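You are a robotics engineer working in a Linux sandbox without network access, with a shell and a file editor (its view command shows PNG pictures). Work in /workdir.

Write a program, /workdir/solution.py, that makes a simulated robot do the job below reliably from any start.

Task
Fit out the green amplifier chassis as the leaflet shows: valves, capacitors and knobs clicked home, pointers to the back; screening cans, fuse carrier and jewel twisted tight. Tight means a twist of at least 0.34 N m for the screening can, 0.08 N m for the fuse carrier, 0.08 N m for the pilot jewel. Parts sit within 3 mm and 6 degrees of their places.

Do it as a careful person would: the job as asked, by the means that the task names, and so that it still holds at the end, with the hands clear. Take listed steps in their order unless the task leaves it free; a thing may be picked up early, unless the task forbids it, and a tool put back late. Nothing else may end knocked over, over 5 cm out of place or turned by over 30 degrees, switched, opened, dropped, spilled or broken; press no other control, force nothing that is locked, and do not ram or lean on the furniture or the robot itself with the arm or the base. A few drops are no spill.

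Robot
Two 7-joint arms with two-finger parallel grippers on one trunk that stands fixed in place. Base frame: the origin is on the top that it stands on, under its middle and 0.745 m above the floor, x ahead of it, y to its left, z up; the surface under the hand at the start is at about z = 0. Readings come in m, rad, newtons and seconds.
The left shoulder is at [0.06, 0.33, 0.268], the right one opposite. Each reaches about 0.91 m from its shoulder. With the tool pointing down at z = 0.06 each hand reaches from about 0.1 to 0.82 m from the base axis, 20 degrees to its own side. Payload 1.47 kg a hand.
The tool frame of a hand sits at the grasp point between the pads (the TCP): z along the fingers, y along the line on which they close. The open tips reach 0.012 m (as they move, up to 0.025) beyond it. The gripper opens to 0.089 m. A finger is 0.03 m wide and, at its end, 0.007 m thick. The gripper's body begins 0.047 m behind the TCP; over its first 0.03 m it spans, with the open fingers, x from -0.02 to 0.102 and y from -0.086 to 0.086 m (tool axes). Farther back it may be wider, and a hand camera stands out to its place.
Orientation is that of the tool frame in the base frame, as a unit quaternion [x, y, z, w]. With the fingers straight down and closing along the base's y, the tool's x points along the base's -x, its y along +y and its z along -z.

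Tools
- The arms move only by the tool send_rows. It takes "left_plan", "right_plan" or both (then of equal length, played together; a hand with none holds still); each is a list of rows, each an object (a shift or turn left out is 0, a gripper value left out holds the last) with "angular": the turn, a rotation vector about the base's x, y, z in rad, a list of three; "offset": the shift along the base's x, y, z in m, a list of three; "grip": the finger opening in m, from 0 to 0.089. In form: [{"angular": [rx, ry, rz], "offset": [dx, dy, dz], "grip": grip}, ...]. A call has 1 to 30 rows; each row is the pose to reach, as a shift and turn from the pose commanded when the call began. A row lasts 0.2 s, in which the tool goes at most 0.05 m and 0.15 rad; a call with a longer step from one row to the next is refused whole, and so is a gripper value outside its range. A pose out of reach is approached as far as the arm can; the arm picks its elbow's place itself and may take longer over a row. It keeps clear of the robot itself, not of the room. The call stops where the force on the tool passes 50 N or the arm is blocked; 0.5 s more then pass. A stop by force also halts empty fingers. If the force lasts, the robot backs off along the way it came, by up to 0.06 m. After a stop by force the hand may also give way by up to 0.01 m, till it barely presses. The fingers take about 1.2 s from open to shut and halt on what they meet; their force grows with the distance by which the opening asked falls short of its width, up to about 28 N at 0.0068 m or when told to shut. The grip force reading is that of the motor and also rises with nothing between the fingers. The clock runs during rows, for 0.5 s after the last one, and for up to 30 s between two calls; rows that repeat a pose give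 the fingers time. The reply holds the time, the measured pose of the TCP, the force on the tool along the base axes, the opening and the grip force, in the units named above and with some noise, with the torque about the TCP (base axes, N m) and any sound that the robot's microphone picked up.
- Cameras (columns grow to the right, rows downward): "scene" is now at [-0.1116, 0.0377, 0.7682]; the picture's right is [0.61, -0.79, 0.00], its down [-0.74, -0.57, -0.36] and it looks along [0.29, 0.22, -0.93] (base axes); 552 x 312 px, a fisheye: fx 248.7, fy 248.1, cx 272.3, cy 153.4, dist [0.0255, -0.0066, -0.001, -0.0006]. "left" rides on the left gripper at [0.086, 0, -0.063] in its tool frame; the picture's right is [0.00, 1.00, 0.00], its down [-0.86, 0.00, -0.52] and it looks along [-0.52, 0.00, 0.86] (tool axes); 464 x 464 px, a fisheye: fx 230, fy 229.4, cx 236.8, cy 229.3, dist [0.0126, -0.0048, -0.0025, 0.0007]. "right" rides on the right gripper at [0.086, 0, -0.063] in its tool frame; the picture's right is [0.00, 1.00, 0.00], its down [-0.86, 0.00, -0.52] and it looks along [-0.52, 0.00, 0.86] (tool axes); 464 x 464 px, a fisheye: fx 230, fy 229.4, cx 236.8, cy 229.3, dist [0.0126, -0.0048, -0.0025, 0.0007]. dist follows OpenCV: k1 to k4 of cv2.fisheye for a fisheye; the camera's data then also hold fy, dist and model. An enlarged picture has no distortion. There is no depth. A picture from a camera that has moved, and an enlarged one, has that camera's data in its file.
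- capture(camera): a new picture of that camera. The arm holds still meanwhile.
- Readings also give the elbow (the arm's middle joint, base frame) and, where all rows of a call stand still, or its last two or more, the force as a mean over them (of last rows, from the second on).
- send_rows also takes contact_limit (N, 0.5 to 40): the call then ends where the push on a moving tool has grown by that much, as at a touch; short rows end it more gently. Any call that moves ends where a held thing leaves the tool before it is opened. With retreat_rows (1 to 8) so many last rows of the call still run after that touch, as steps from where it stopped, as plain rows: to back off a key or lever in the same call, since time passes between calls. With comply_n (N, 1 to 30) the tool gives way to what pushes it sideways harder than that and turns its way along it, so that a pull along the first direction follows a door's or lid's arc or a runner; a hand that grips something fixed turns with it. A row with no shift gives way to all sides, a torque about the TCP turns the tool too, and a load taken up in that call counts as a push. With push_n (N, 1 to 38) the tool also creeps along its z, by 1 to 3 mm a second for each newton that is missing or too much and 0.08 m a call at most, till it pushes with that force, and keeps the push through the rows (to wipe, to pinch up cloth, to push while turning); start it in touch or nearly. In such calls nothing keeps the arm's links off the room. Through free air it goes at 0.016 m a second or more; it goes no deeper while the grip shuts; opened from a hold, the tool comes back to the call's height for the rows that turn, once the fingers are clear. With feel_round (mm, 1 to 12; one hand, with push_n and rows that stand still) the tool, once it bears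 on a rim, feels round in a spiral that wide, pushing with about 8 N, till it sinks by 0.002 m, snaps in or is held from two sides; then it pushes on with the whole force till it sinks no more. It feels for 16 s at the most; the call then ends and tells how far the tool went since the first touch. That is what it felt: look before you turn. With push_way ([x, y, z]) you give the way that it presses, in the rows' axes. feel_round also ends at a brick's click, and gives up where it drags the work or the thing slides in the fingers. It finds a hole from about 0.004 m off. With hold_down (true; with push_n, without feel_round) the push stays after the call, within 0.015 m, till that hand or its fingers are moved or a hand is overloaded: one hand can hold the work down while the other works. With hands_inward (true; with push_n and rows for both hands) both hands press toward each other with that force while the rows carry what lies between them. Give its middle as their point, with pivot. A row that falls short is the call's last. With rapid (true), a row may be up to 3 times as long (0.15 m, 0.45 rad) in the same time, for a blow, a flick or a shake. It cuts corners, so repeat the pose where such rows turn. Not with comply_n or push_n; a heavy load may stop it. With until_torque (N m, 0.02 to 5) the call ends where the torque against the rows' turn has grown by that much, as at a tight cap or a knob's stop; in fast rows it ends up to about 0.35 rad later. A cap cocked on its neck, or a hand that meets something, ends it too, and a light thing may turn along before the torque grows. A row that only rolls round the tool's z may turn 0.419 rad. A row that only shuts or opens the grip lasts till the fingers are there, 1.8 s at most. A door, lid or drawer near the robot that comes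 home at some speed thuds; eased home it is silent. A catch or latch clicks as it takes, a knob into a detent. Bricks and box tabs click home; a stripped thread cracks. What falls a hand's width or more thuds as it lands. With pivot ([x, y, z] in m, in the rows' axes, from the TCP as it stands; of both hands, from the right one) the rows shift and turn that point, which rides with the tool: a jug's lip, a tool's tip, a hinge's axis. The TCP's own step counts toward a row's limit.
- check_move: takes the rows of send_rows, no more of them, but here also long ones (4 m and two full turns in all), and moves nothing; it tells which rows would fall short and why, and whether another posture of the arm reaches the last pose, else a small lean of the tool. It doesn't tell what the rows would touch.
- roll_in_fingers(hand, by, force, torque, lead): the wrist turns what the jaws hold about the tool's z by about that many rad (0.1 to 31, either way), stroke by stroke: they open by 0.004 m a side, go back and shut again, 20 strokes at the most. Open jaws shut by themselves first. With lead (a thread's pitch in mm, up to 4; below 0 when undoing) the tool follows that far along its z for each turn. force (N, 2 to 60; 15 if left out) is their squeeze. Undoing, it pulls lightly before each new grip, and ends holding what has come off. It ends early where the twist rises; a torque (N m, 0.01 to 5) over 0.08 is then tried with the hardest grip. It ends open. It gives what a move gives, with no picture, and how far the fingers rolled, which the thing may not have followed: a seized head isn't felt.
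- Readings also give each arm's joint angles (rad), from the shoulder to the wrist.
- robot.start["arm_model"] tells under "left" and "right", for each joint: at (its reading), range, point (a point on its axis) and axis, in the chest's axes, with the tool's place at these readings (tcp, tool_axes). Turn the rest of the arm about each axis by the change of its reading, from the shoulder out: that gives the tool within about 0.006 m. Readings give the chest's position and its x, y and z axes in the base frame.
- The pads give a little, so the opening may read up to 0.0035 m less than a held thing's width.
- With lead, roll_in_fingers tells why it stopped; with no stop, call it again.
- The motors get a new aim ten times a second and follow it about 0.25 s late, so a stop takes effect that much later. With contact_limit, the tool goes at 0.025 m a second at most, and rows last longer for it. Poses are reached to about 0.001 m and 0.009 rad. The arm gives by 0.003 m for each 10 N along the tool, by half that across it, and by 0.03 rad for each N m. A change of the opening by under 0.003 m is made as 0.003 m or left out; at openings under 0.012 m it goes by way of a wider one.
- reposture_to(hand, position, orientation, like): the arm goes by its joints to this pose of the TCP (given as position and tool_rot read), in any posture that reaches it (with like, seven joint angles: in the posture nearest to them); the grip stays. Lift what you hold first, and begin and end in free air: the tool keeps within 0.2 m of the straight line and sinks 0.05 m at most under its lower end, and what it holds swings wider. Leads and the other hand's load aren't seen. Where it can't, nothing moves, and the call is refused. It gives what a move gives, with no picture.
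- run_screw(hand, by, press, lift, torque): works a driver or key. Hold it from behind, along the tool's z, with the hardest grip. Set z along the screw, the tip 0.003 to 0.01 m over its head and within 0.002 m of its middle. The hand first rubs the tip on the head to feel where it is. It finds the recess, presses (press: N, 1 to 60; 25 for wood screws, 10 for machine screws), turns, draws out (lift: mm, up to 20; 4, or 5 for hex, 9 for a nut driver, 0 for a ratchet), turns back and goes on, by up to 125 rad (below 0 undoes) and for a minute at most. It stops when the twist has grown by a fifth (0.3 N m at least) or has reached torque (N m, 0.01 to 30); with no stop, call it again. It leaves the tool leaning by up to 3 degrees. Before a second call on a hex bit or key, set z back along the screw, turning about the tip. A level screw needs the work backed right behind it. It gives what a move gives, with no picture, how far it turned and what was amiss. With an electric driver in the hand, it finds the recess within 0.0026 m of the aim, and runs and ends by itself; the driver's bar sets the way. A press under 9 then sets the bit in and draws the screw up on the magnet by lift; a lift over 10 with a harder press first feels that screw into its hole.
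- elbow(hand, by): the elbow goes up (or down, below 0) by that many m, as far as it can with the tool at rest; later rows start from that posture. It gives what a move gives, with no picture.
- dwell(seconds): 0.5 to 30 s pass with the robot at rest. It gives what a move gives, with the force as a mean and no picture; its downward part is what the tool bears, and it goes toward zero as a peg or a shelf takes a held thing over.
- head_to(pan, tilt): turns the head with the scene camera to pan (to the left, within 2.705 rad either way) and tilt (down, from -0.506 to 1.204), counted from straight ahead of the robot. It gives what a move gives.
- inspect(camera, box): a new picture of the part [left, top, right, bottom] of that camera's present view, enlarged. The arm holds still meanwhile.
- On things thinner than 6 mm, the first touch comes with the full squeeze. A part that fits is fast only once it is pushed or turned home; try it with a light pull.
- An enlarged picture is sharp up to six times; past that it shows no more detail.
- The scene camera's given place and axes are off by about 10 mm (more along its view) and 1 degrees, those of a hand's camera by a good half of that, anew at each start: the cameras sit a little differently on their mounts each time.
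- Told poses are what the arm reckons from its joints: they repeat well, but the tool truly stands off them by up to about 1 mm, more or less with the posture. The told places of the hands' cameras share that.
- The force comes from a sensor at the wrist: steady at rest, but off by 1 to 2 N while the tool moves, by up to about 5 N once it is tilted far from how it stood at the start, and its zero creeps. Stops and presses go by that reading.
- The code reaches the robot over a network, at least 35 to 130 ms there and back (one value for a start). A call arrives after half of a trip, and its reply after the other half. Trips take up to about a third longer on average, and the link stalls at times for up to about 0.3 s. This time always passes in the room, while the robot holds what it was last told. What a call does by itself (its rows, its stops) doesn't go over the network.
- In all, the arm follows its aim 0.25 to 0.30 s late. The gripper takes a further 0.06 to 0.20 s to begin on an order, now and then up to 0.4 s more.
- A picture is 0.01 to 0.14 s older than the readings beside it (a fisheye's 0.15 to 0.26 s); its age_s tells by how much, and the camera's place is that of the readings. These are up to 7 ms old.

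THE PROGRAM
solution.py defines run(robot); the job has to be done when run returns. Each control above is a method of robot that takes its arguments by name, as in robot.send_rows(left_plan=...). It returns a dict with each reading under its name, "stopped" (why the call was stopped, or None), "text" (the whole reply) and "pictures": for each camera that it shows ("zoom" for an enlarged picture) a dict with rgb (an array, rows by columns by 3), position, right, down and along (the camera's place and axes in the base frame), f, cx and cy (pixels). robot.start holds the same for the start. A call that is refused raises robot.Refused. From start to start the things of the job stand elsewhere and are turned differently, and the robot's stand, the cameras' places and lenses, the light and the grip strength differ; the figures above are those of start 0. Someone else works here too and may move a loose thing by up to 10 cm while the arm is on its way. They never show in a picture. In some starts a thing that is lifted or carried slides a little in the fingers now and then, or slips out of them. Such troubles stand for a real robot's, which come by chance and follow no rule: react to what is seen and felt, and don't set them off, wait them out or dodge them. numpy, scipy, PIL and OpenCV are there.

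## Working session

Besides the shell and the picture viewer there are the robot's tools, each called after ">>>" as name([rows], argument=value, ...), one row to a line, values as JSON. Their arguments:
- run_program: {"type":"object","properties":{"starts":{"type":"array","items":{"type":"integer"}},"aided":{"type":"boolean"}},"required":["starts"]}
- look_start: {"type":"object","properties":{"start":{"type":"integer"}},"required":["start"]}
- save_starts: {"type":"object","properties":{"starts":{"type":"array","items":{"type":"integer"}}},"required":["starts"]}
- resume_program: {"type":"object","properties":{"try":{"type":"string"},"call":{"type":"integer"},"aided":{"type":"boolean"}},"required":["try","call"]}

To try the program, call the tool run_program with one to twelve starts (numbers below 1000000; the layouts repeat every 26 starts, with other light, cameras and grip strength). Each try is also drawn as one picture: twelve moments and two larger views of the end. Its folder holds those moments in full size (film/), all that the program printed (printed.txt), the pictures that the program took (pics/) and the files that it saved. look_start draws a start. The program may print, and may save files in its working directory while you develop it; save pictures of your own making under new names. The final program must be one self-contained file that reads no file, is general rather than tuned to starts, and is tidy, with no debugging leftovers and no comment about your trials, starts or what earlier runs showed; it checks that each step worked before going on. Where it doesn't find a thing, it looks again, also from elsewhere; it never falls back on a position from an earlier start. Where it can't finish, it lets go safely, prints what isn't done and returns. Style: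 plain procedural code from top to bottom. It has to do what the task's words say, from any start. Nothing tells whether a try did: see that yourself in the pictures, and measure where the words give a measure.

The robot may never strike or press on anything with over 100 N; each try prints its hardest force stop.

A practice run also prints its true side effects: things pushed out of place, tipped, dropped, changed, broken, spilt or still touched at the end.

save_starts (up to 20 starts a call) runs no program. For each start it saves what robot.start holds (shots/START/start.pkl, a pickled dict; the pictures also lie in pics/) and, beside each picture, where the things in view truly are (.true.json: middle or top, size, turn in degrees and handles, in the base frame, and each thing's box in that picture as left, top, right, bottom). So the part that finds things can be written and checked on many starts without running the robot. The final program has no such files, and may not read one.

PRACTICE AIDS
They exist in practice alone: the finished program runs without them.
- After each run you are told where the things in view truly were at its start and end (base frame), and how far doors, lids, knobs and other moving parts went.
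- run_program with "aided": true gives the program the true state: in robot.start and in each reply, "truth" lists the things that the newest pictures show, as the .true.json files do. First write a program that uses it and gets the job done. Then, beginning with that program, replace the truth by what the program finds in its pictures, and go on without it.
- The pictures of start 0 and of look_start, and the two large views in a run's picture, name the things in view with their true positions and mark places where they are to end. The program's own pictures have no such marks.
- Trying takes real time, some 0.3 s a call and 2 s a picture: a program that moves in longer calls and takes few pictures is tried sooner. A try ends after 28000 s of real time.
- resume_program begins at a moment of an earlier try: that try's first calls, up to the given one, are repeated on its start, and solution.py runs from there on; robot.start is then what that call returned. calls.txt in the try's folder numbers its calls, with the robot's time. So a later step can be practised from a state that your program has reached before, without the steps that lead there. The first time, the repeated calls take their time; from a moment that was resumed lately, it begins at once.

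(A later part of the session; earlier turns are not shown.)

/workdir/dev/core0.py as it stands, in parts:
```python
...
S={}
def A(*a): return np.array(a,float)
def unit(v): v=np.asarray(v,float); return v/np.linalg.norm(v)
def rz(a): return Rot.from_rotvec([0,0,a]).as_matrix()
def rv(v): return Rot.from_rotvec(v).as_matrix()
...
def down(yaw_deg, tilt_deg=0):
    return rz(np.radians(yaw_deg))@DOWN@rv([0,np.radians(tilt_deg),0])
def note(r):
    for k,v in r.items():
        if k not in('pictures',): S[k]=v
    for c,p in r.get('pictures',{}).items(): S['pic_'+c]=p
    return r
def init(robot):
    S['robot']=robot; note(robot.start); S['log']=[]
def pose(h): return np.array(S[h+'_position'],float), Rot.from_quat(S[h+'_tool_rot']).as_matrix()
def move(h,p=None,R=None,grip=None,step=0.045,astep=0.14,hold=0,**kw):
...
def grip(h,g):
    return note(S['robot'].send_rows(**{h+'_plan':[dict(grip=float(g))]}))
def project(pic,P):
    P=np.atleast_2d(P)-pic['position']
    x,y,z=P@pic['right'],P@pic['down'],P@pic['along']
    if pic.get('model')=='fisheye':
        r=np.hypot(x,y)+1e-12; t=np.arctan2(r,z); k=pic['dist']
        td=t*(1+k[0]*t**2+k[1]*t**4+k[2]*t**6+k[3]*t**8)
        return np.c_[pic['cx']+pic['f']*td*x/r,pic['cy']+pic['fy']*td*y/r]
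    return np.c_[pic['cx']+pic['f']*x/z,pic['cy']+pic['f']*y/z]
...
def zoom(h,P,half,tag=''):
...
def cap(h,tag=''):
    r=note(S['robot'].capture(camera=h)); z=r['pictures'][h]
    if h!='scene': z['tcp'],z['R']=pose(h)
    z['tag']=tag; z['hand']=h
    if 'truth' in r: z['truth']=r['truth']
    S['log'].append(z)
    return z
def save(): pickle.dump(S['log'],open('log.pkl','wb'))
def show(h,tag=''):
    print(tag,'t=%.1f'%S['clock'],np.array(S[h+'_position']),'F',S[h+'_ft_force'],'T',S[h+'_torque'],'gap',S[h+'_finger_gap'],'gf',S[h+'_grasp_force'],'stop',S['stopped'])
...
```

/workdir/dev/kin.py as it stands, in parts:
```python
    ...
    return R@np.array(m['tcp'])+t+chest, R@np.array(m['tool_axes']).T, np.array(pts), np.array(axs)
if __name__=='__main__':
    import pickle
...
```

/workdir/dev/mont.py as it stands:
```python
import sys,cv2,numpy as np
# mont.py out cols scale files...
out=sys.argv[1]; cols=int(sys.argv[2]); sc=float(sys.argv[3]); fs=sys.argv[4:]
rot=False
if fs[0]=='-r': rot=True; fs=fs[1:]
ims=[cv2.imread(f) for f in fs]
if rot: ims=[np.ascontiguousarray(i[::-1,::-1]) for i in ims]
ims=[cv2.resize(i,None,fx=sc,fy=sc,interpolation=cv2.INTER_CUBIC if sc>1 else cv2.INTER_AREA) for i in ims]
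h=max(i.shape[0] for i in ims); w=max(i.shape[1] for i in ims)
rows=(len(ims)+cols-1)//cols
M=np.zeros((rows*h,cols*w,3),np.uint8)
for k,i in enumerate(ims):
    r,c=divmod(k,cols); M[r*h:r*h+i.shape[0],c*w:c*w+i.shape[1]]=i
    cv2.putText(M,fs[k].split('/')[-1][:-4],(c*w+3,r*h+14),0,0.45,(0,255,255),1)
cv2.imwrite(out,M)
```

```bash
cd /workdir; cat > dev/m3.py <<'E'
import sys; sys.path.insert(0,'dev')
from core0 import *
from scipy.optimize import least_squares
def patch(pic,P,Rc,half,res):
    n=int(round(half/res)); g=np.arange(-n,n+1)*res
    X,Y=np.meshgrid(g,g)
    u=project(pic,P+X.reshape(-1,1)*Rc[:,0]+Y.reshape(-1,1)*Rc[:,1]).astype(np.float32)
    ok=((u>1)&(u<462)).all(1).reshape(X.shape)
    return cv2.remap(pic['rgb'],u[:,0].reshape(X.shape),u[:,1].reshape(X.shape),cv2.INTER_LINEAR).astype(np.float32),ok
def template(kind,res,sc=1):
    half=0.0125 if kind=='oct' else 0.009
    n=int(round(half/res)); g=np.arange(-n,n+1)*res; X,Y=np.meshgrid(g,g); T=np.zeros(X.shape,np.float32)
    if kind=='oct': dots=[(0.0087*np.cos(a),0.0087*np.sin(a),0.0016) for a in np.arange(8)*np.pi/4]
    else: dots=[(0.0061*np.cos(a),0.0061*np.sin(a),0.00105) for a in np.arange(9)*np.pi/5]+[(0,0,0.0028)]
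    for x,y,r in dots: T+=np.clip((r*sc-np.hypot(X-x*sc,Y-y*sc))/res/2+0.5,0,1)
    return T if kind=='oct' else -T
def find(pic,P,Rc,kind,search=0.014,res=0.0002):
    T=template(kind,res); half=search+T.shape[0]//2*res
    im,ok=patch(pic,P,Rc,half,res)
    g=im[:,:,1]
    c=cv2.matchTemplate(g,T,cv2.TM_CCOEFF_NORMED)
    _,v,_,(x,y)=cv2.minMaxLoc(c)
    if not(0<x<c.shape[1]-1 and 0<y<c.shape[0]-1) or not ok[y:y+T.shape[0],x:x+T.shape[1]].all(): return None,0
    dx=0.5*(c[y,x-1]-c[y,x+1])/(c[y,x-1]-2*v+c[y,x+1]); dy=0.5*(c[y-1,x]-c[y+1,x])/(c[y-1,x]-2*v+c[y+1,x])
    m=c.shape[0]//2
    return P+Rc[:,0]*(x+dx-m)*res+Rc[:,1]*(y+dy-m)*res,v
if __name__=='__main__':
  Rc=rz(np.radians(-135))
  for s,O in ((0,A(0.45,0.24,0)),(5,A(0.45,0.24,0)),(2,A(0.485,0.275,0))):
    L=pickle.load(open(f'runs/007_start{s}/log.pkl','rb'))
    xs=[-0.141,-0.083,-0.026,0.031,0.079,0.127]
    obs=[]
    for i,p in enumerate(L):
        if p.get('model'): continue
        for k,x in enumerate(xs):
            Q,v=find(p,O+Rc@A(x,-0.014,0.064),Rc,'oct' if k<3 else 'nov')
            if v>0.6:
                Rm=np.c_[p['right'],p['down'],p['along']]
                obs.append((i,k,p['position'],Rm,Rm.T@unit(Q-p['position']),v))
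    def res(x):
        r=[]
        for i,k,c,Rm,d,v in obs:
            P=O+Rc@x[6+3*k:9+3*k]
            e=(Rm@rv(x[3:6])).T@(P-(c+Rm@x[:3]))
            r+=list((e[:2]/e[2]-d[:2]/d[2])*e[2]*1000)
        return np.array(r)
    x0=np.r_[np.zeros(6),np.array([[x,-0.014,0.064] for x in xs]).ravel()]
    f=least_squares(res,x0,loss='soft_l1',f_scale=0.3)
    print(s,len(obs),'rms',np.sqrt(np.mean(f.fun**2)),'cam',f.x[:3]*1000,np.degrees(f.x[3:6])); print(f.x[6:].reshape(-1,3).T*1000)
    if s==0:
        print([(o[0],o[1],round(o[5],2),*np.round(r,2).tolist()) for o,r in zip(obs,f.fun.reshape(-1,2))])
    pickle.dump(f.x,open(f'dev/cal{s}.pkl','wb'))
E
python3 dev/m3.py
```

```text
0 40 rms 0.2916765204657815 cam [ 5.2169 -1.3894  1.4907] [-0.842  -0.7672  0.8907]
[[-136.4884  -81.8846  -27.1103   27.2486   72.8035  118.3242]
 [  -9.8222  -10.7895  -11.8233  -12.7287  -13.3899  -14.2284]
 [  75.8103   75.9599   76.7102   77.2911   77.7277   77.8158]]
[(1, 4, 0.91, -0.37, 0.08), (1, 5, 0.91, -0.61, 0.12), (2, 2, 0.89, -0.03, -0.41), (2, 3, 0.91, -0.09, -0.21), (3, 0, 0.76, 0.13, -0.68), (3, 1, 0.91, 0.14, -0.58), (5, 3, 0.91, 0.18, 0.45), (5, 4, 0.92, 0.27, 0.48), (5, 5, 0.93, 0.19, 0.26), (6, 2, 0.89, 0.29, 0.51), (6, 3, 0.92, 0.22, 0.44), (7, 0, 0.73, 0.41, 0.07), (7, 1, 0.9, 0.33, 0.25), (9, 4, 0.9, -0.22, 0.11), (9, 5, 0.9, -0.19, 0.1), (10, 2, 0.89, -0.24, -0.07), (10, 3, 0.91, -0.35, 0.03), (10, 4, 0.91, -0.18, 0.03), (11, 0, 0.7, -0.04, -0.31), (11, 1, 0.9, -0.16, -0.31), (13, 3, 0.88, -0.37, -0.65), (13, 4, 0.89, -0.32, -0.71), (13, 5, 0.9, -0.45, -1.1), (14, 2, 0.87, 0.08, -0.04), (14, 3, 0.89, 0.04, -0.02), (14, 4, 0.89, 0.16, -0.02), (15, 0, 0.7, -0.0, 0.19), (15, 1, 0.87, -0.06, 0.2), (17, 4, 0.91, -0.04, 0.04), (17, 5, 0.91, -0.03, 0.16), (18, 2, 0.89, 0.06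, -0.26), (18, 3, 0.91, -0.05, -0.11), (19, 0, 0.68, 0.29, -0.03), (19, 1, 0.88, 0.01, -0.01), (21, 4, 0.95, 0.01, 0.05), (21, 5, 0.94, 0.18, 0.05), (22, 2, 0.94, 0.01, 0.13), (22, 3, 0.95, 0.21, 0.29), (23, 0, 0.81, -0.03, -0.09), (23, 1, 0.95, 0.11, -0.06)]
5 36 rms 0.0586185355396449 cam [ 4.7745 -3.5323 -5.0585] [-0.3496 -0.144   0.8504]
[[-135.5986  -80.5046  -25.4295   29.6884   75.8185  121.8601]
 [ -10.6298  -10.7415  -10.8083  -10.885   -10.9812  -11.1232]
 [  76.5354   76.5331   76.2776   76.3334   76.3955   76.5485]]
2 34 rms 0.13706893407627382 cam [1.3124 0.2559 3.6169] [-0.0508 -0.1127  1.1381]
[[-148.6722  -82.0888  -27.2925   27.5039   73.3793  119.2215]
 [  13.7381  -10.215   -10.8026  -11.4722  -11.9866  -12.5255]
 [  44.4408   76.8557   76.7647   76.5888   76.6645   76.6654]]
```

```bash
cd /workdir; cat > dev/e4.py <<'E'
def frame(z,x):
    z=unit(z); x=unit(np.asarray(x,float)-z*(z@np.asarray(x,float))); return np.c_[x,np.cross(z,x),z]
def dwell(s=0.5): return note(S['robot'].dwell(seconds=s))
def rep(h,p,R,**k):
    t=S['clock']
    r=note(S['robot'].reposture_to(hand=h,position=list(map(float,p)),orientation=Rot.from_matrix(R).as_quat().tolist(),**k))
    print('rep',r['clock']-t,r['stopped'],np.array(r[h+'_position'])-p,r[h+'_joint angles']); return r
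def run(robot):
    init(robot)
    p=A(0.3,0.25,0.22)
    move('right',A(0.3,-0.3,0.3))
    move('left',p,down(-90))
    def e(): 
        q,R=pose('left'); return (q-p)*1000,Rot.from_matrix(R@down(-90).T).as_rotvec()*1000
    print(*e())
    for i in range(3): dwell(); print(*e())
    for i in range(4): move('left',p,down(-90)); print('corr',*e()); dwell(); print(*e())
    # right camera looks at the left hand
    rep('right',A(0.3,-0.02,0.19),frame((0,1,0.6),(0,0,1)))
    G=p+A(0,0,0.03)
    for yaw in (-90,-180):
        move('left',p,down(yaw))
        for g in (0.089,0.04,0.0):
            grip('left',g); dwell(); z=zoom('right',p,0.06); z['other']=pose('left'); z['ogap']=S['left_finger_gap']; show('left')
            if g==0.089 or g==0.0:
                z=zoom('right',p+A(0,0,0.11),0.17); z['other']=pose('left'); z['ogap']=S['left_finger_gap']
    cap('left'); zoom('left',p+A(0,0,-0.015),0.03)
    grip('left',0.089)
    move('right',A(0.3,-0.3,0.3),down(90)); cap('right')
    move('left',A(0.35,0.2,0.35),down(-45,-20)); dwell(); cap('left')
    move('left',A(0.55,0.45,0.35),down(-10,-20)); dwell(); cap('left')
    move('left',A(0.45,0.55,0.3),down(-45,-25)); dwell(); cap('left')
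    move('left',A(0.3,0.15,0.3),down(-135,-10)); dwell(); cap('left')
    save()
E
cat dev/core0.py dev/e4.py > solution.py
```

```text
(no output)
```

>>> run_program(starts=[0], aided=true)

```text
start 0: the program crashed; ended at 17 s after 14 calls; force stops 0; side effects: none; picture: runs/008_start0/film.png
truly, at the start (base frame, m): brown-footed valve middle [0.793, 0.419, 0.027], turned 89.0 degrees; black-footed valve middle [0.525, 0.5, 0.028], turned -37.0 degrees; black-footed valve middle [0.367, 0.5, 0.016], turned 17.0 degrees; small glass valve middle [0.66, 0.361, 0.049], turned -135.0 degrees; screening can middle [0.593, 0.18, 0.021], turned 55.0 degrees; small glass valve middle [0.61, 0.411, 0.049], turned -135.0 degrees; screening can middle [0.24, -0.022, 0.027], turned -35.0 degrees; small glass valve middle [0.561, 0.46, 0.049], turned -135.0 degrees; screening can middle [0.072, 0.001, 0.015], turned 24.0 degrees; tall can capacitor middle [0.77, 0.497, 0.029], turned -149.0 degrees; tall can capacitor middle [0.695, 0.557, 0.029], turned -77.0 degrees; pointer knob middle [0.318, -0.102, 0.009], turned -57.0 degrees; pointer knob middle [0.29, -0.001, 0.023], turned 27.0 degrees; pointer knob middle [0.215, -0.072, 0.023], turned 72.0 degrees; pointer knob middle [0.138, 0.198, 0.009], turned 18.0 degrees; fuse carrier middle [0.225, 0.099, 0.024], turned -41.0 degrees
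truly, at the end (base frame, m): brown-footed valve middle [0.793, 0.419, 0.027], turned 89.0 degrees; black-footed valve middle [0.525, 0.5, 0.028], turned -37.0 degrees; black-footed valve middle [0.367, 0.5, 0.016], turned 17.0 degrees; small glass valve middle [0.66, 0.361, 0.049], turned -135.0 degrees; screening can middle [0.593, 0.18, 0.021], turned 55.0 degrees; small glass valve middle [0.61, 0.411, 0.049], turned -135.0 degrees; screening can middle [0.24, -0.022, 0.027], turned -35.0 degrees; small glass valve middle [0.561, 0.46, 0.049], turned -135.0 degrees; screening can middle [0.072, 0.001, 0.015], turned 24.0 degrees; tall can capacitor middle [0.77, 0.497, 0.029], turned -149.0 degrees; tall can capacitor middle [0.695, 0.557, 0.029], turned -77.0 degrees; pointer knob middle [0.318, -0.102, 0.009], turned -57.0 degrees; pointer knob middle [0.29, -0.001, 0.023], turned 27.0 degrees; pointer knob middle [0.215, -0.072, 0.023], turned 72.0 degrees; pointer knob middle [0.138, 0.198, 0.009], turned 18.0 degrees; fuse carrier middle [0.225, 0.099, 0.024], turned -41.0 degrees
[ 0.4 -0.3 -0.4] [ 0.     -2.8288 -5.6577]
[-0.1  0.  -0.4] [-2.8288 -2.8288 -2.8288]
[-0.1  0.  -0.4] [-2.8288 -2.8288 -2.8288]
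[-0.1  0.  -0.4] [-2.8288 -2.8288 -2.8288]
corr [-0.3  0.1  0.5] [5.6537 2.8268 7.0671]
[-0.2  0.   0.5] [5.6537 2.8268 7.0671]
corr [-0.2  0.  -0.5] [-1.4144 -4.2433 -2.8288]
[-0.2  0.1 -0.6] [-1.4144 -1.4144 -2.8289]
corr [ 0.3 -0.6  0.3] [-1.4144 -1.4144 -2.8289]
[ 0.3 -0.6  0.3] [-1.4144 -1.4144 -2.8289]
corr [-0.1  0.   0.4] [-1.4144 -1.4144 -2.8289]
[0.  0.  0.4] [-1.4144 -1.4144 -2.8289]
Traceback (most recent call last):
  File "solution.py", line 90, in run
    rep('right',A(0.3,-0.02,0.19),frame((0,1,0.6),(0,0,1)))
    ~~~^^^^^^^^^^^^^^^^^^^^^^^^^^^^^^^^^^^^^^^^^^^^^^^^^^^^
  File "solution.py", line 77, in rep
    r=note(S['robot'].reposture_to(hand=h,position=list(map(float,p)),orientation=Rot.from_matrix(R).as_quat().tolist(),**k))
           ~~~~~~~~~~~~~~~~~~~~~~~^^^^^^^^^^^^^^^^^^^^^^^^^^^^^^^^^^^^^^^^^^^^^^^^^^^^^^^^^^^^^^^^^^^^^^^^^^^^^^^^^^^^^^^^^^
Refused: it found no way there; nothing moved
```

```bash
cd /workdir; d=$(ls -d runs/* | tail -1); python3 dev/mont.py dev/v.png 4 1 $(ls $d/pics/*.png | tail -n +4)
```

```text
Traceback (most recent call last):
  File "/workdir/dev/mont.py", line 5, in <module>
    if fs[0]=='-r': rot=True; fs=fs[1:]
       ~~^^^
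IndexError: list index out of range
```

View /workdir/dev/v.png

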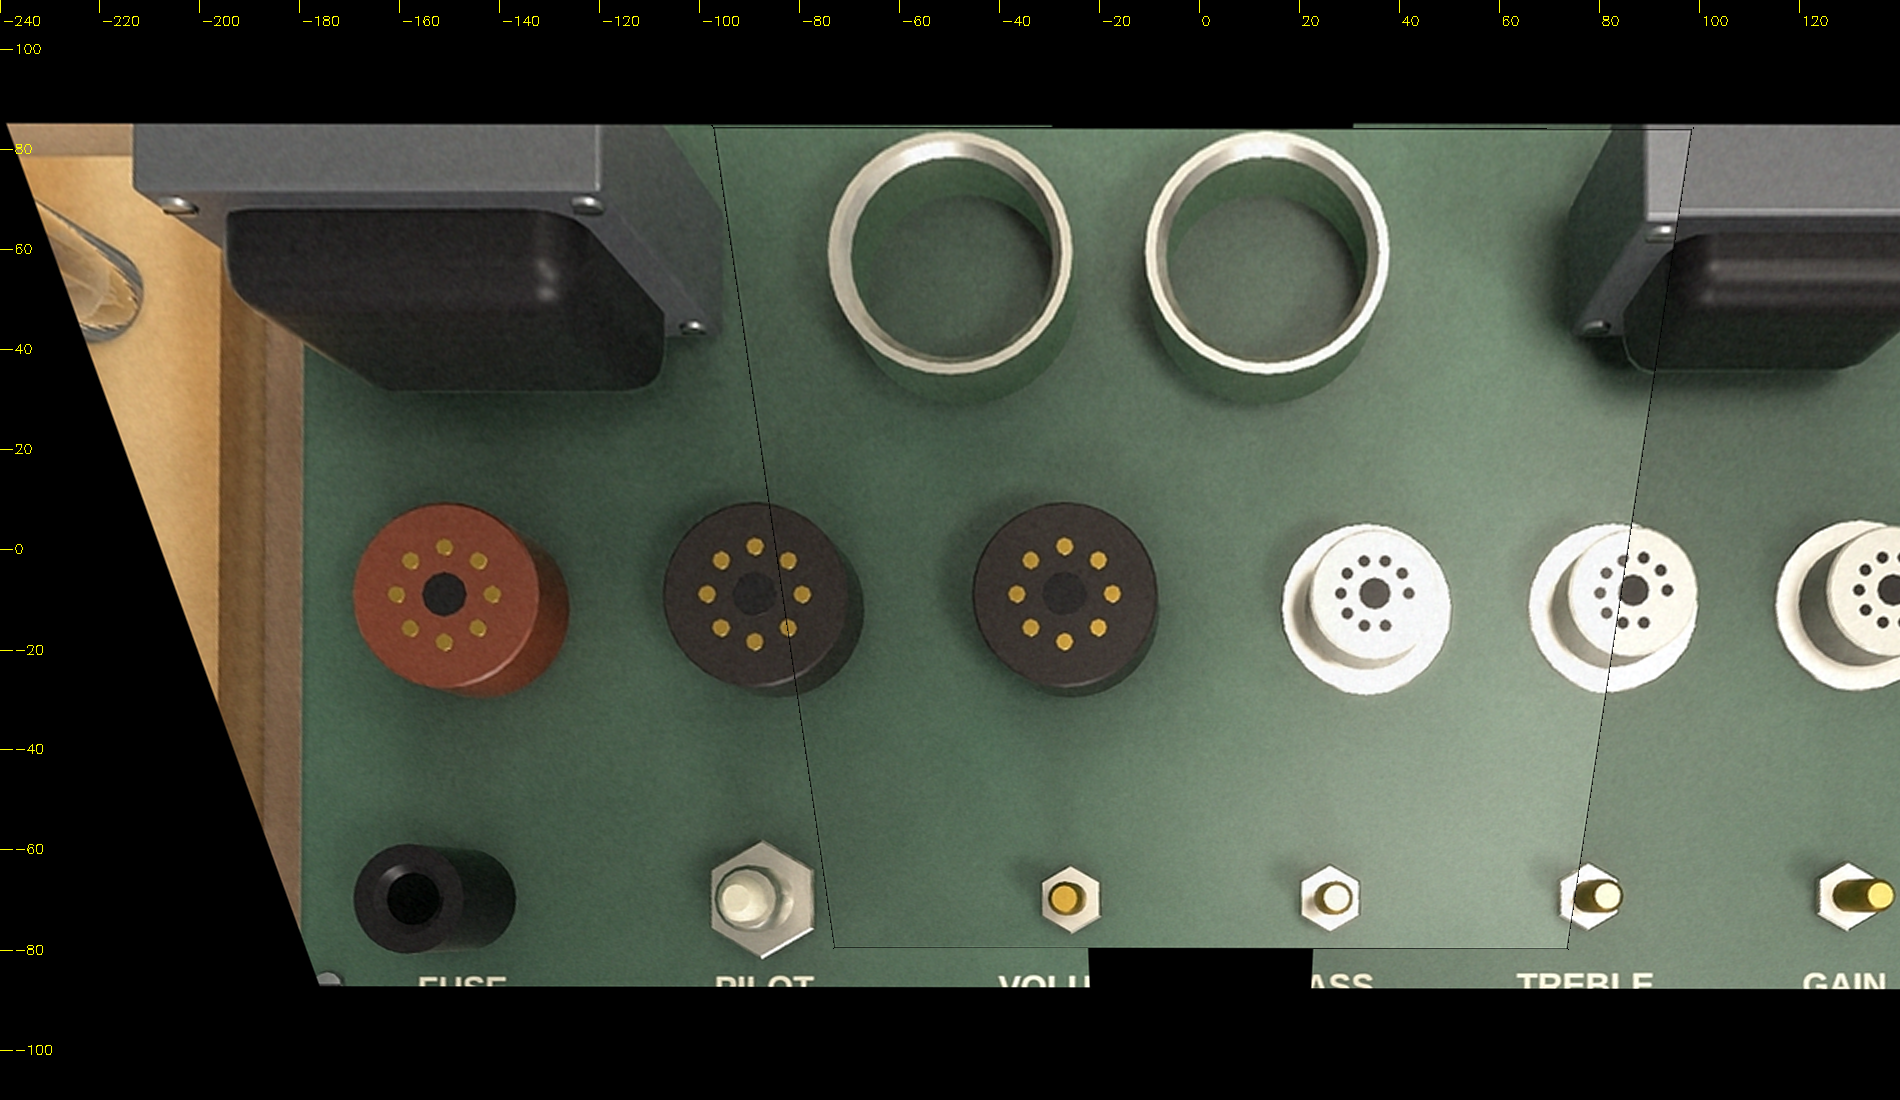

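```bash
cd /workdir; cat > dev/ik0.py <<'E'
UPPER=A(0.0525,0,0.293); FORE=A(-0.0775,0,0.3425); WRIST=A(-0.076,0,0.2468)
SH={'left':A(0.06,0.33,0.268),'right':A(0.06,-0.33,0.268)}
SG={'left':A(-1,1,-1,1,-1,1,-1),'right':np.ones(7)}
QLO=A(-3.054,-2.024,-3.054,-0.052,-3.054,-1.658,-3.054); QHI=A(3.054,2.059,3.054,3.159,3.054,3.106,3.054)
def Rz(a):
    a=np.asarray(a,float); c,s,o=np.cos(a),np.sin(a),np.zeros(a.shape)
    return np.stack([c,-s,o,s,c,o,o,o,o+1],-1).reshape(a.shape+(3,3))
def Ry(a):
    a=np.asarray(a,float); c,s,o=np.cos(a),np.sin(a),np.zeros(a.shape)
    return np.stack([c,o,s,o,o+1,o,-s,o,c],-1).reshape(a.shape+(3,3))
def fk(h,q):
    q=np.asarray(q)*SG[h]
    R3=Rz(q[...,0])@Ry(q[...,1])@Rz(q[...,2]); E=SH[h]+R3@UPPER
    R4=R3@Ry(q[...,3]); W=E+R4@FORE; R6=R4@Rz(q[...,4])@Ry(q[...,5])
    return W+R6@WRIST,R6@Rz(q[...,6]+np.pi),E,W
def ik(h,p,R,n=90):
    """all postures, sampled over the last joint"""
    q7=np.tile(np.linspace(-2.95,2.95,n),2); side=np.repeat([1,-1],n)
    R6=R@Rz(-q7-np.pi); W=p-R6@WRIST; d=W-SH[h]; L=np.linalg.norm(d,axis=1)
    a,b=np.linalg.norm(UPPER),np.linalg.norm(FORE)
    c=(L**2-a*a-b*b)/(2*a*b); ok=np.abs(c)<0.999
    q4=np.arccos(np.clip(c,-1,1))+np.arctan2(UPPER[0],UPPER[2])-np.arctan2(FORE[0],FORE[2])
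    d4=Ry(-q4)@UPPER+FORE
    u,v=(d*R6[:,:,0]).sum(1),(d*R6[:,:,2]).sum(1); k=d4[:,2]/np.hypot(u,v); ok&=np.abs(k)<1
    ang=np.arctan2(u,v)+side*np.arccos(np.clip(k,-1,1))
    f=np.sin(ang)[:,None]*R6[:,:,0]+np.cos(ang)[:,None]*R6[:,:,2]
    x=(d-d4[:,2:]*f)/d4[:,:1]; R4=np.stack([x,np.cross(f,x),f],-1)
    y6=np.einsum('nji,nj->ni',R4,R6[:,:,1]); q5=np.arctan2(-y6[:,0],y6[:,1]); q6=(-ang+2.0)%(2*np.pi)-2.0
    R3=R4@Ry(-q4); out=[]
    for s in (1,-1):
        q=np.c_[np.arctan2(s*R3[:,1,2],s*R3[:,0,2]),s*np.arccos(np.clip(R3[:,2,2],-1,1)),np.arctan2(s*R3[:,2,1],-s*R3[:,2,0]),q4,q5,q6,q7]*SG[h]
        out.append(q[ok&(q>QLO+0.05).all(1)&(q<QHI-0.05).all(1)])
    return np.vstack(out)
def best_ik(h,p,R):
    q=ik(h,p,R)
    if not len(q): return None
    E=fk(h,q)[2]
    cost=-3*E[:,2]+0.1*q[:,2]**2+0.1*q[:,4]**2+0.02*q[:,0]**2+0.01*q[:,6]**2
    return q[cost.argmin()]
def frame(z,x):
    z=unit(z); x=unit(np.asarray(x,float)-z*(z@np.asarray(x,float))); return np.c_[x,np.cross(z,x),z]
def dwell(s=0.5): return note(S['robot'].dwell(seconds=s))
def rep(h,p,R,verbose=True):
    t=S['clock']; q=best_ik(h,p,R)
    r=note(S['robot'].reposture_to(hand=h,position=list(map(float,p)),orientation=Rot.from_matrix(R).as_quat().tolist(),like=q.tolist()))
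    if verbose: print('rep %.1f'%(r['clock']-t),r['stopped'],np.array(r[h+'_position'])-p,r[h+'_joint angles'],q.round(2))
    return r
E
cat dev/core0.py dev/ik0.py > dev/lib0.py; python3 - <<'E'
import sys; sys.path.insert(0,'/workdir/dev')
from lib0 import *
print(fk('left',A(-0.913, -0.562, 0.548, 2.082, 0.283, 1.553, 2.7)))
for h,p,R in [('left',A(0.398, 0.3792, 0.3616),down(0)),('right',A(0.3,-0.02,0.19),frame((0,1,0.6),(0,0,1))),('right',A(0.3,-0.0,0.19),frame((0.0,1,0.0),(0,0,1))),('right',A(0.3,-0.0,0.25),frame((0.0,1,0.3),(0,0,-1)))]:
    t=time.time(); q=ik(h,p,R); print(len(q),time.time()-t)
    if len(q):
        P,RR,E,W=fk(h,q); print(abs(P-p).max(),abs(RR-R).max(),best_ik(h,p,R),fk(h,best_ik(h,p,R))[2:])
E
cat > dev/e4.py <<'E'
def run(robot):
    init(robot)
    p=A(0.3,0.25,0.25)
    move('right',A(0.3,-0.3,0.3))
    move('left',p,down(-90))
    rep('right',A(0.3,-0.02,0.25),frame((0,1,-0.1),(0,0,1)))
    for yaw in (-90,-180):
        move('left',p,down(yaw))
        for g in (0.089,0.04,0.0):
            grip('left',g); dwell(); z=zoom('right',p,0.06); z['other']=pose('left'); z['ogap']=S['left_finger_gap']; show('left')
            if g==0.089 or g==0.0:
                z=zoom('right',p+A(0,0,0.11),0.17); z['other']=pose('left'); z['ogap']=S['left_finger_gap']
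    cap('left'); zoom('left',p+A(0,0,-0.015),0.03)
    grip('left',0.089)
    save()
    rep('right',A(0.3,-0.3,0.3),down(90)); dwell(); cap('right')
    rep('left',A(0.35,0.2,0.35),down(-45,-20)); dwell(); cap('left')
    rep('left',A(0.55,0.45,0.35),down(-10,-20)); dwell(); cap('left')
    rep('left',A(0.45,0.55,0.3),down(-45,-25)); dwell(); cap('left')
    rep('left',A(0.3,0.15,0.3),down(-135,-10)); dwell(); cap('left')
    save()
E
cat dev/lib0.py dev/e4.py > solution.py
```

```text
(array([0.3984, 0.3792, 0.3616]), array([[-1.    ,  0.0003,  0.0012],
       [ 0.0003,  1.    , -0.0013],
       [-0.0012, -0.0013, -1.    ]]), array([0.0094, 0.2197, 0.5398]), array([0.3294, 0.3471, 0.6083]))
118 0.0006873607635498047
3.885780586188048e-16 2.9336286734697263e-15 [-0.2799 -0.4573  0.1017  2.0927  0.0449  1.5042  2.95  ] (array([-0.0178,  0.3021,  0.554 ]), array([0.3234, 0.3647, 0.6084]))
72 0.0004355907440185547
2.671474153004283e-16 6.395152211295991e-16 [ 1.1644  0.8678 -0.7402  2.6889  2.2763  2.6947 -2.95  ] (array([ 0.1908, -0.1156,  0.4278]), array([ 0.2855, -0.27  ,  0.127 ]))
208 0.00038743019104003906
2.7755575615628914e-16 8.990586679228031e-16 [ 0.3033  0.6679  0.0403  2.6409 -1.2364 -1.6021 -0.1657] (array([ 0.2719, -0.2615,  0.4655]), array([ 0.2875, -0.2468,  0.115 ]))
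125 0.00036835670471191406
5.551115123125783e-16 1.7837167761229126e-15 [-0.8551  0.1171  1.1636  2.819   1.9077  1.6729  0.232 ] (array([ 0.1324, -0.3398,  0.5566]), array([ 0.2825, -0.2576,  0.2499]))
```

>>> run_program(starts=[0], aided=true)

```text
start 0: the program ran to its end; ended at 53 s after 45 calls; force stops 0; side effects: none; picture: runs/009_start0/film.png
truly, at the start (base frame, m): brown-footed valve middle [0.793, 0.419, 0.027], turned 89.0 degrees; black-footed valve middle [0.525, 0.5, 0.028], turned -37.0 degrees; black-footed valve middle [0.367, 0.5, 0.016], turned 17.0 degrees; small glass valve middle [0.66, 0.361, 0.049], turned -135.0 degrees; screening can middle [0.593, 0.18, 0.021], turned 55.0 degrees; small glass valve middle [0.61, 0.411, 0.049], turned -135.0 degrees; screening can middle [0.24, -0.022, 0.027], turned -35.0 degrees; small glass valve middle [0.561, 0.46, 0.049], turned -135.0 degrees; screening can middle [0.072, 0.001, 0.015], turned 24.0 degrees; tall can capacitor middle [0.77, 0.497, 0.029], turned -149.0 degrees; tall can capacitor middle [0.695, 0.557, 0.029], turned -77.0 degrees; pointer knob middle [0.318, -0.102, 0.009], turned -57.0 degrees; pointer knob middle [0.29, -0.001, 0.023], turned 27.0 degrees; pointer knob middle [0.215, -0.072, 0.023], turned 72.0 degrees; pointer knob middle [0.138, 0.198, 0.009], turned 18.0 degrees; fuse carrier middle [0.225, 0.099, 0.024], turned -41.0 degrees
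truly, at the end (base frame, m): brown-footed valve middle [0.793, 0.419, 0.027], turned 89.0 degrees; black-footed valve middle [0.525, 0.5, 0.028], turned -37.0 degrees; black-footed valve middle [0.367, 0.5, 0.016], turned 17.0 degrees; small glass valve middle [0.66, 0.361, 0.049], turned -135.0 degrees; screening can middle [0.593, 0.18, 0.021], turned 55.0 degrees; small glass valve middle [0.61, 0.411, 0.049], turned -135.0 degrees; screening can middle [0.24, -0.022, 0.027], turned -35.0 degrees; small glass valve middle [0.561, 0.46, 0.049], turned -135.0 degrees; screening can middle [0.072, 0.001, 0.015], turned 24.0 degrees; tall can capacitor middle [0.77, 0.497, 0.029], turned -149.0 degrees; tall can capacitor middle [0.695, 0.557, 0.029], turned -77.0 degrees; pointer knob middle [0.318, -0.102, 0.009], turned -57.0 degrees; pointer knob middle [0.29, -0.001, 0.023], turned 27.0 degrees; pointer knob middle [0.215, -0.072, 0.023], turned 72.0 degrees; pointer knob middle [0.138, 0.198, 0.009], turned 18.0 degrees; fuse carrier middle [0.225, 0.099, 0.024], turned -41.0 degrees
rep 2.7 stopped (right hand): the arm was blocked (forearm on something outside); the commanded pose is now the measured one [ 0.0536 -0.1062  0.0811] [1.108, -1.129, -0.827, 2.777, 0.281, 0.642, -2.304] [ 0.07  0.31  0.15  2.72 -1.37 -1.4   0.1 ]
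 t=11.5 [0.3    0.2497 0.2495] F [-0.2, 0.2, -0.2] T [-0.04, -0.02, 0.01] gap 0.0888 gf 0.0 stop None
 t=14.3 [0.3    0.2497 0.2495] F [0.0, 0.1, -0.2] T [-0.02, 0.0, 0.0] gap 0.04 gf 0.0 stop None
 t=16.8 [0.2998 0.2498 0.2505] F [0.0, -0.2, -0.3] T [0.03, 0.0, 0.0] gap 0.0 gf 22.0 stop None
 t=23.1 [0.3002 0.2504 0.2491] F [-0.5, 0.2, -0.2] T [-0.03, -0.07, 0.0] gap 0.0884 gf 0.0 stop None
 t=25.9 [0.3002 0.2504 0.2491] F [-0.3, 0.0, -0.3] T [-0.01, -0.05, 0.0] gap 0.0396 gf 0.1 stop None
 t=28.4 [0.3002 0.2504 0.249 ] F [-0.3, 0.1, -0.2] T [-0.03, -0.05, 0.0] gap 0.0 gf 22.6 stop None
rep 6.0 None [ 0.0002  0.0005 -0.0001] [0.08, -0.836, 0.033, 2.505, 0.021, 1.473, 1.67] [ 0.12 -0.84  0.01  2.51  0.    1.47  1.69]
rep 3.5 None [ 0.0005 -0.0001  0.0007] [0.295, -0.819, 0.012, 2.459, 0.183, 1.196, 2.618] [ 0.29 -0.82  0.02  2.46  0.18  1.19  2.62]
rep 2.4 None [-0.0003 -0.0013 -0.0002] [-0.129, -0.164, -0.157, 1.974, 0.152, 1.021, 2.62] [-0.12 -0.16 -0.17  1.97  0.15  1.02  2.62]
rep 2.9 None [ 0.0007 -0.0003  0.    ] [-0.599, -0.157, -0.112, 2.061, 0.44, 1.229, 1.501] [-0.63 -0.15 -0.09  2.06  0.45  1.24  1.49]
rep 2.0 None [-0.001  -0.0004 -0.0003] [0.44, -0.592, 0.058, 2.365, 0.199, 1.419, 1.237] [ 0.42 -0.59  0.07  2.36  0.21  1.42  1.23]
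```

```bash
cd /workdir; d=$(ls -d runs/* | tail -1); python3 dev/mont.py dev/v.png 4 1 $(ls $d/pics/*.png | tail -n 7) $d/film/02*
```

```text
(no output)
```

View /workdir/dev/v.png

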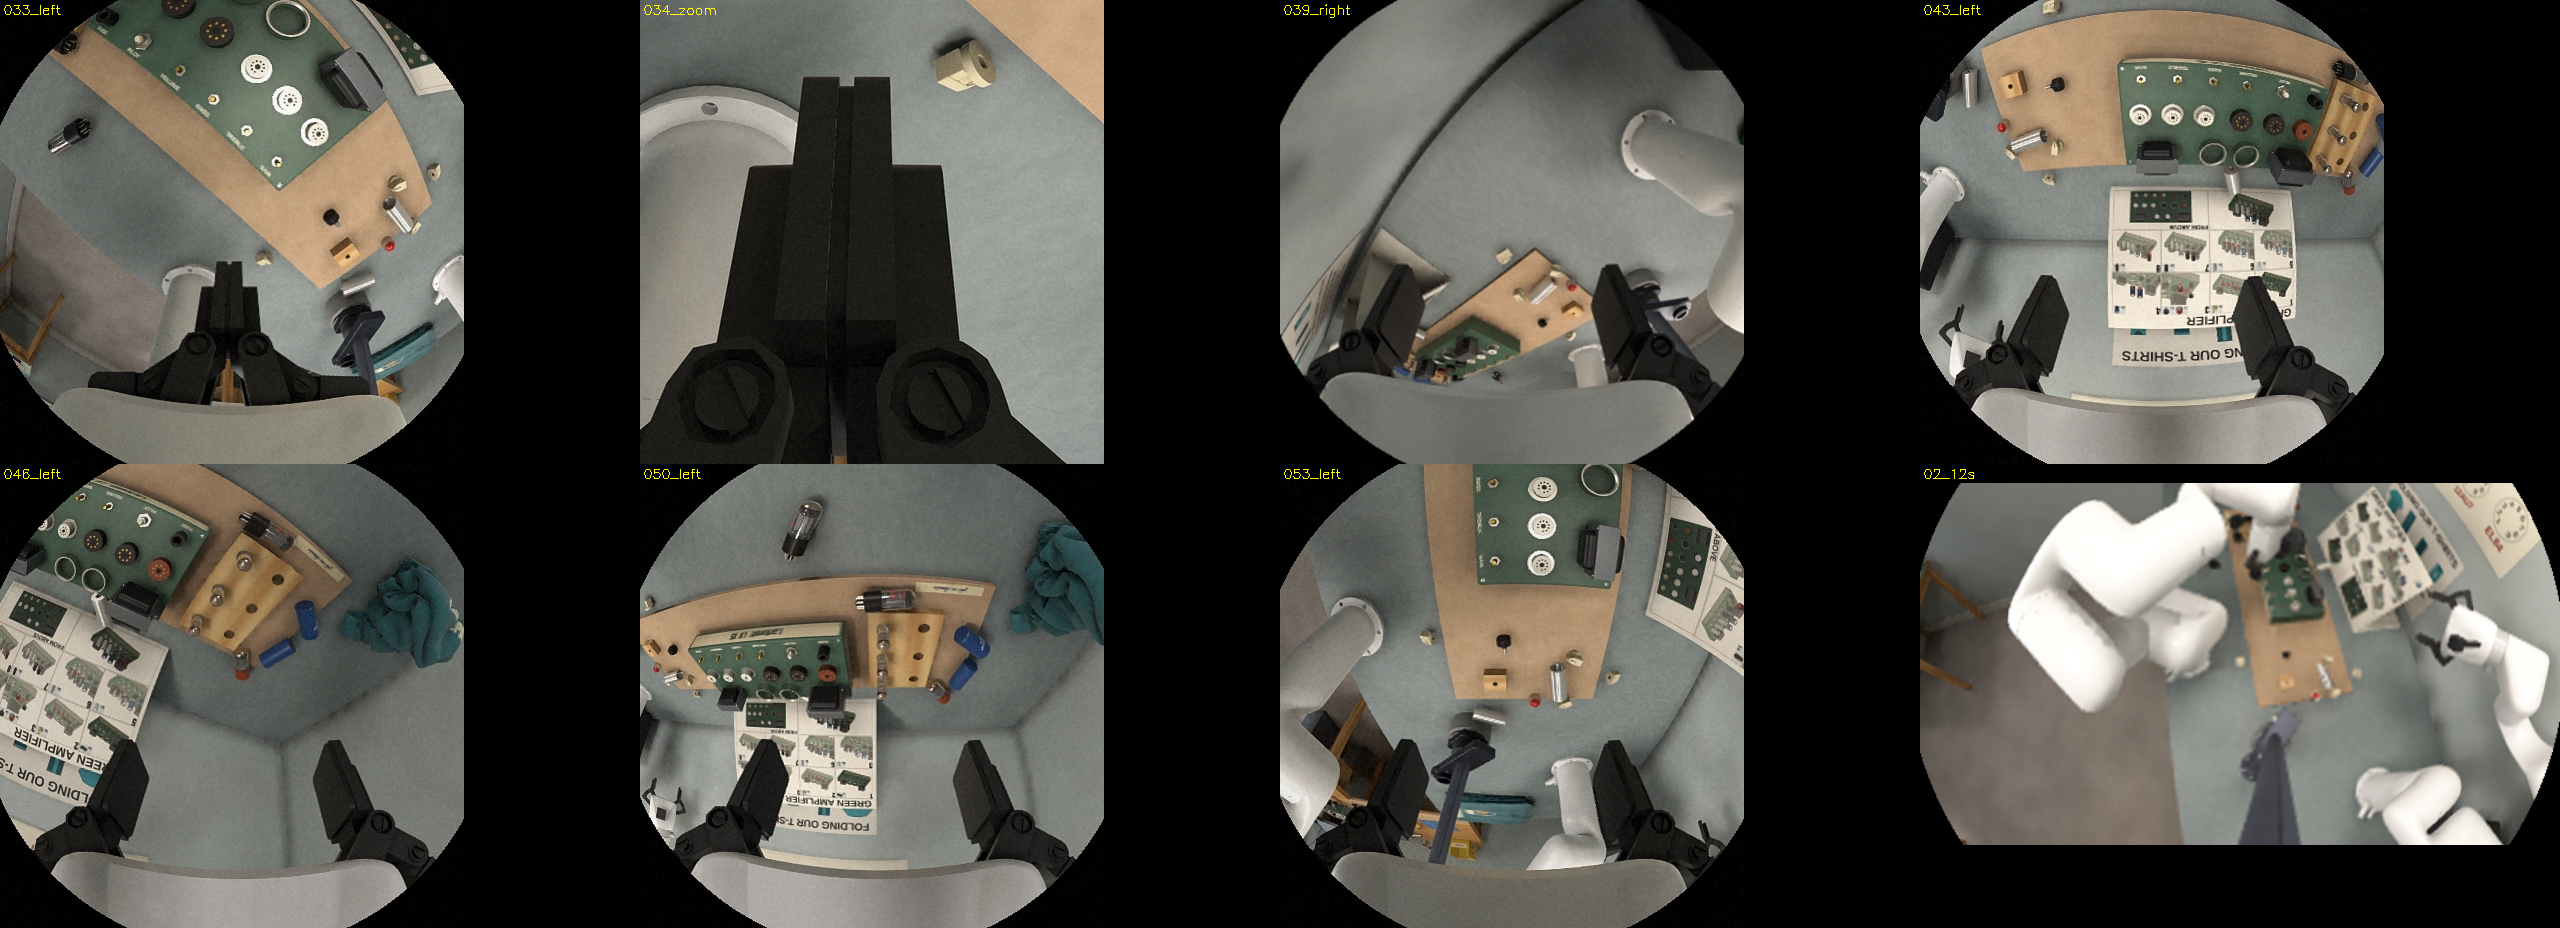

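```bash
cd /workdir; cat > dev/m4.py <<'E'
import sys; sys.path.insert(0,'dev')
from lib0 import *
Rc=rz(np.radians(-135)); O=A(0.45,0.24,0)
L=pickle.load(open('runs/009_start0/log.pkl','rb'))
cal=pickle.load(open('dev/cal0.pkl','rb'))
def corr(p,x):
    p=dict(p); Rm=np.c_[p['right'],p['down'],p['along']]; p['position']=p['position']+Rm@x[:3]; R2=Rm@rv(x[3:6]); p['right'],p['down'],p['along']=R2.T; return p
def ray(pic,uv):
    x=(uv[0]-pic['cx'])/pic['f']; y=(uv[1]-pic['cy'])/pic.get('fy',pic['f'])
    if pic.get('model'):
        td=np.hypot(x,y); t=td; k=pic['dist']
        for _ in range(8): t=td/(1+k[0]*t**2+k[1]*t**4+k[2]*t**6+k[3]*t**8)
        v=A(np.sin(t)*x/td,np.sin(t)*y/td,np.cos(t))
    else: v=unit((x,y,1))
    return np.c_[pic['right'],pic['down'],pic['along']]@v
def tri(obs):
    M=np.zeros((3,3)); b=np.zeros(3)
    for p,uv in obs:
        d=ray(p,uv); Q=np.eye(3)-np.outer(d,d); M+=Q; b+=Q@p['position']
    P=np.linalg.solve(M,b); return P,[np.round(np.linalg.norm(np.cross(P-p['position'],ray(p,uv))),4) for p,uv in obs]
def onz(p,uv,z):
    d=ray(p,uv); return p['position']+d*(z-p['position'][2])/d[2]
def C(P): return (Rc.T@(P-O)*1000).round(0)
if __name__=='__main__':
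    r39=L[-5]; p43,p46,p50,p53=[corr(p,cal) for p in L[-4:]]
    o43,o46,o50,o53,o39=A(1920,0),A(0,464),A(640,464),A(1280,464),A(1280,0)
    print('leaf TL',C(tri([(p43,A(2297,327)-o43),(p50,A(874,808)-o50)])[0]))
    print('leaf TR',C(tri([(p43,A(2109,327)-o43),(p50,A(757,803)-o50)])[0]))
    print('leaf BL',C(onz(p43,A(2294,191)-o43,0)),C(onz(p46,A(167,646)-o46,0)),C(onz(p50,A(875,700)-o50,0)))
    print('leaf BR',C(onz(p43,A(2110,187)-o43,0)),C(onz(p50,A(734,701)-o50,0)))
    print('leaf2 TL',C(tri([(p43,A(2295,362)-o43),(p50,A(876,835)-o50)])[0]))
    print('wall',C(onz(p43,A(2000,241)-o43,0)),C(onz(p43,A(2350,240)-o43,0)),C(onz(p46,A(280,745)-o46,0)),C(onz(p46,A(380,675)-o46,0)),C(onz(p46,A(180,708)-o46,0)),C(onz(r39,A(1420,150)-o39,0)),C(onz(r39,A(1520,30)-o39,0)))
    print('cloth',[C(onz(p46,A(*u)-o46,0.01)) for u in [(340,628),(375,570),(400,563),(455,590),(450,668),(380,645)]])
    print('board',[C(onz(p53,A(*u)-o53,0.012)) for u in [(1456,698),(1592,698)]],[C(onz(p46,A(*u)-o46,0.012)) for u in [(352,580),(250,682)]],C(onz(p50,A(996,584)-o50,0.012)))
    print('table front',C(onz(p53,A(1300,520)-o53,0)),C(onz(p53,A(1355,660)-o53,0)))
    print('bases',C(A(0.06,0.33,0)),C(A(0.06,-0.33,0)),C(A(0,0,0)))
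E
python3 dev/m4.py; d=runs/009_start0; python3 dev/mont.py dev/v.png 5 0.8 $(ls $d/pics/*zoom.png | head -n 10)
```

```text
leaf TL [-209.  326.  278.]
leaf TR [222. 448. 251.]
leaf BL [-237.  191.    0.] [-215.  178.    0.] [-214.  191.    0.]
leaf BR [202. 182.   0.] [213. 188.   0.]
leaf2 TL [-212.  368.  355.]
wall [637. 386.   0.] [-632.  420.   -0.] [-756.  410.    0.] [-716.  -53.    0.] [-334.  384.    0.] [390. 404.   0.] [639. 419.   0.]
cloth [array([-481.,  -74.,   10.]), array([-432., -207.,   10.]), array([-458., -257.,   10.]), array([-619., -349.,   10.]), array([-905., -250.,   10.]), array([-601., -111.,   10.])]
board [array([ 384., -168.,   12.]), array([390., 110.,  12.])] [array([-413., -161.,   12.]), array([-427.,  165.,   12.])] [-411. -165.   12.]
table front [ -35. -419.    0.] [ 283. -384.    0.]
bases [ 212. -339.    0.] [679. 127.   0.] [ 488. -148.    0.]
```

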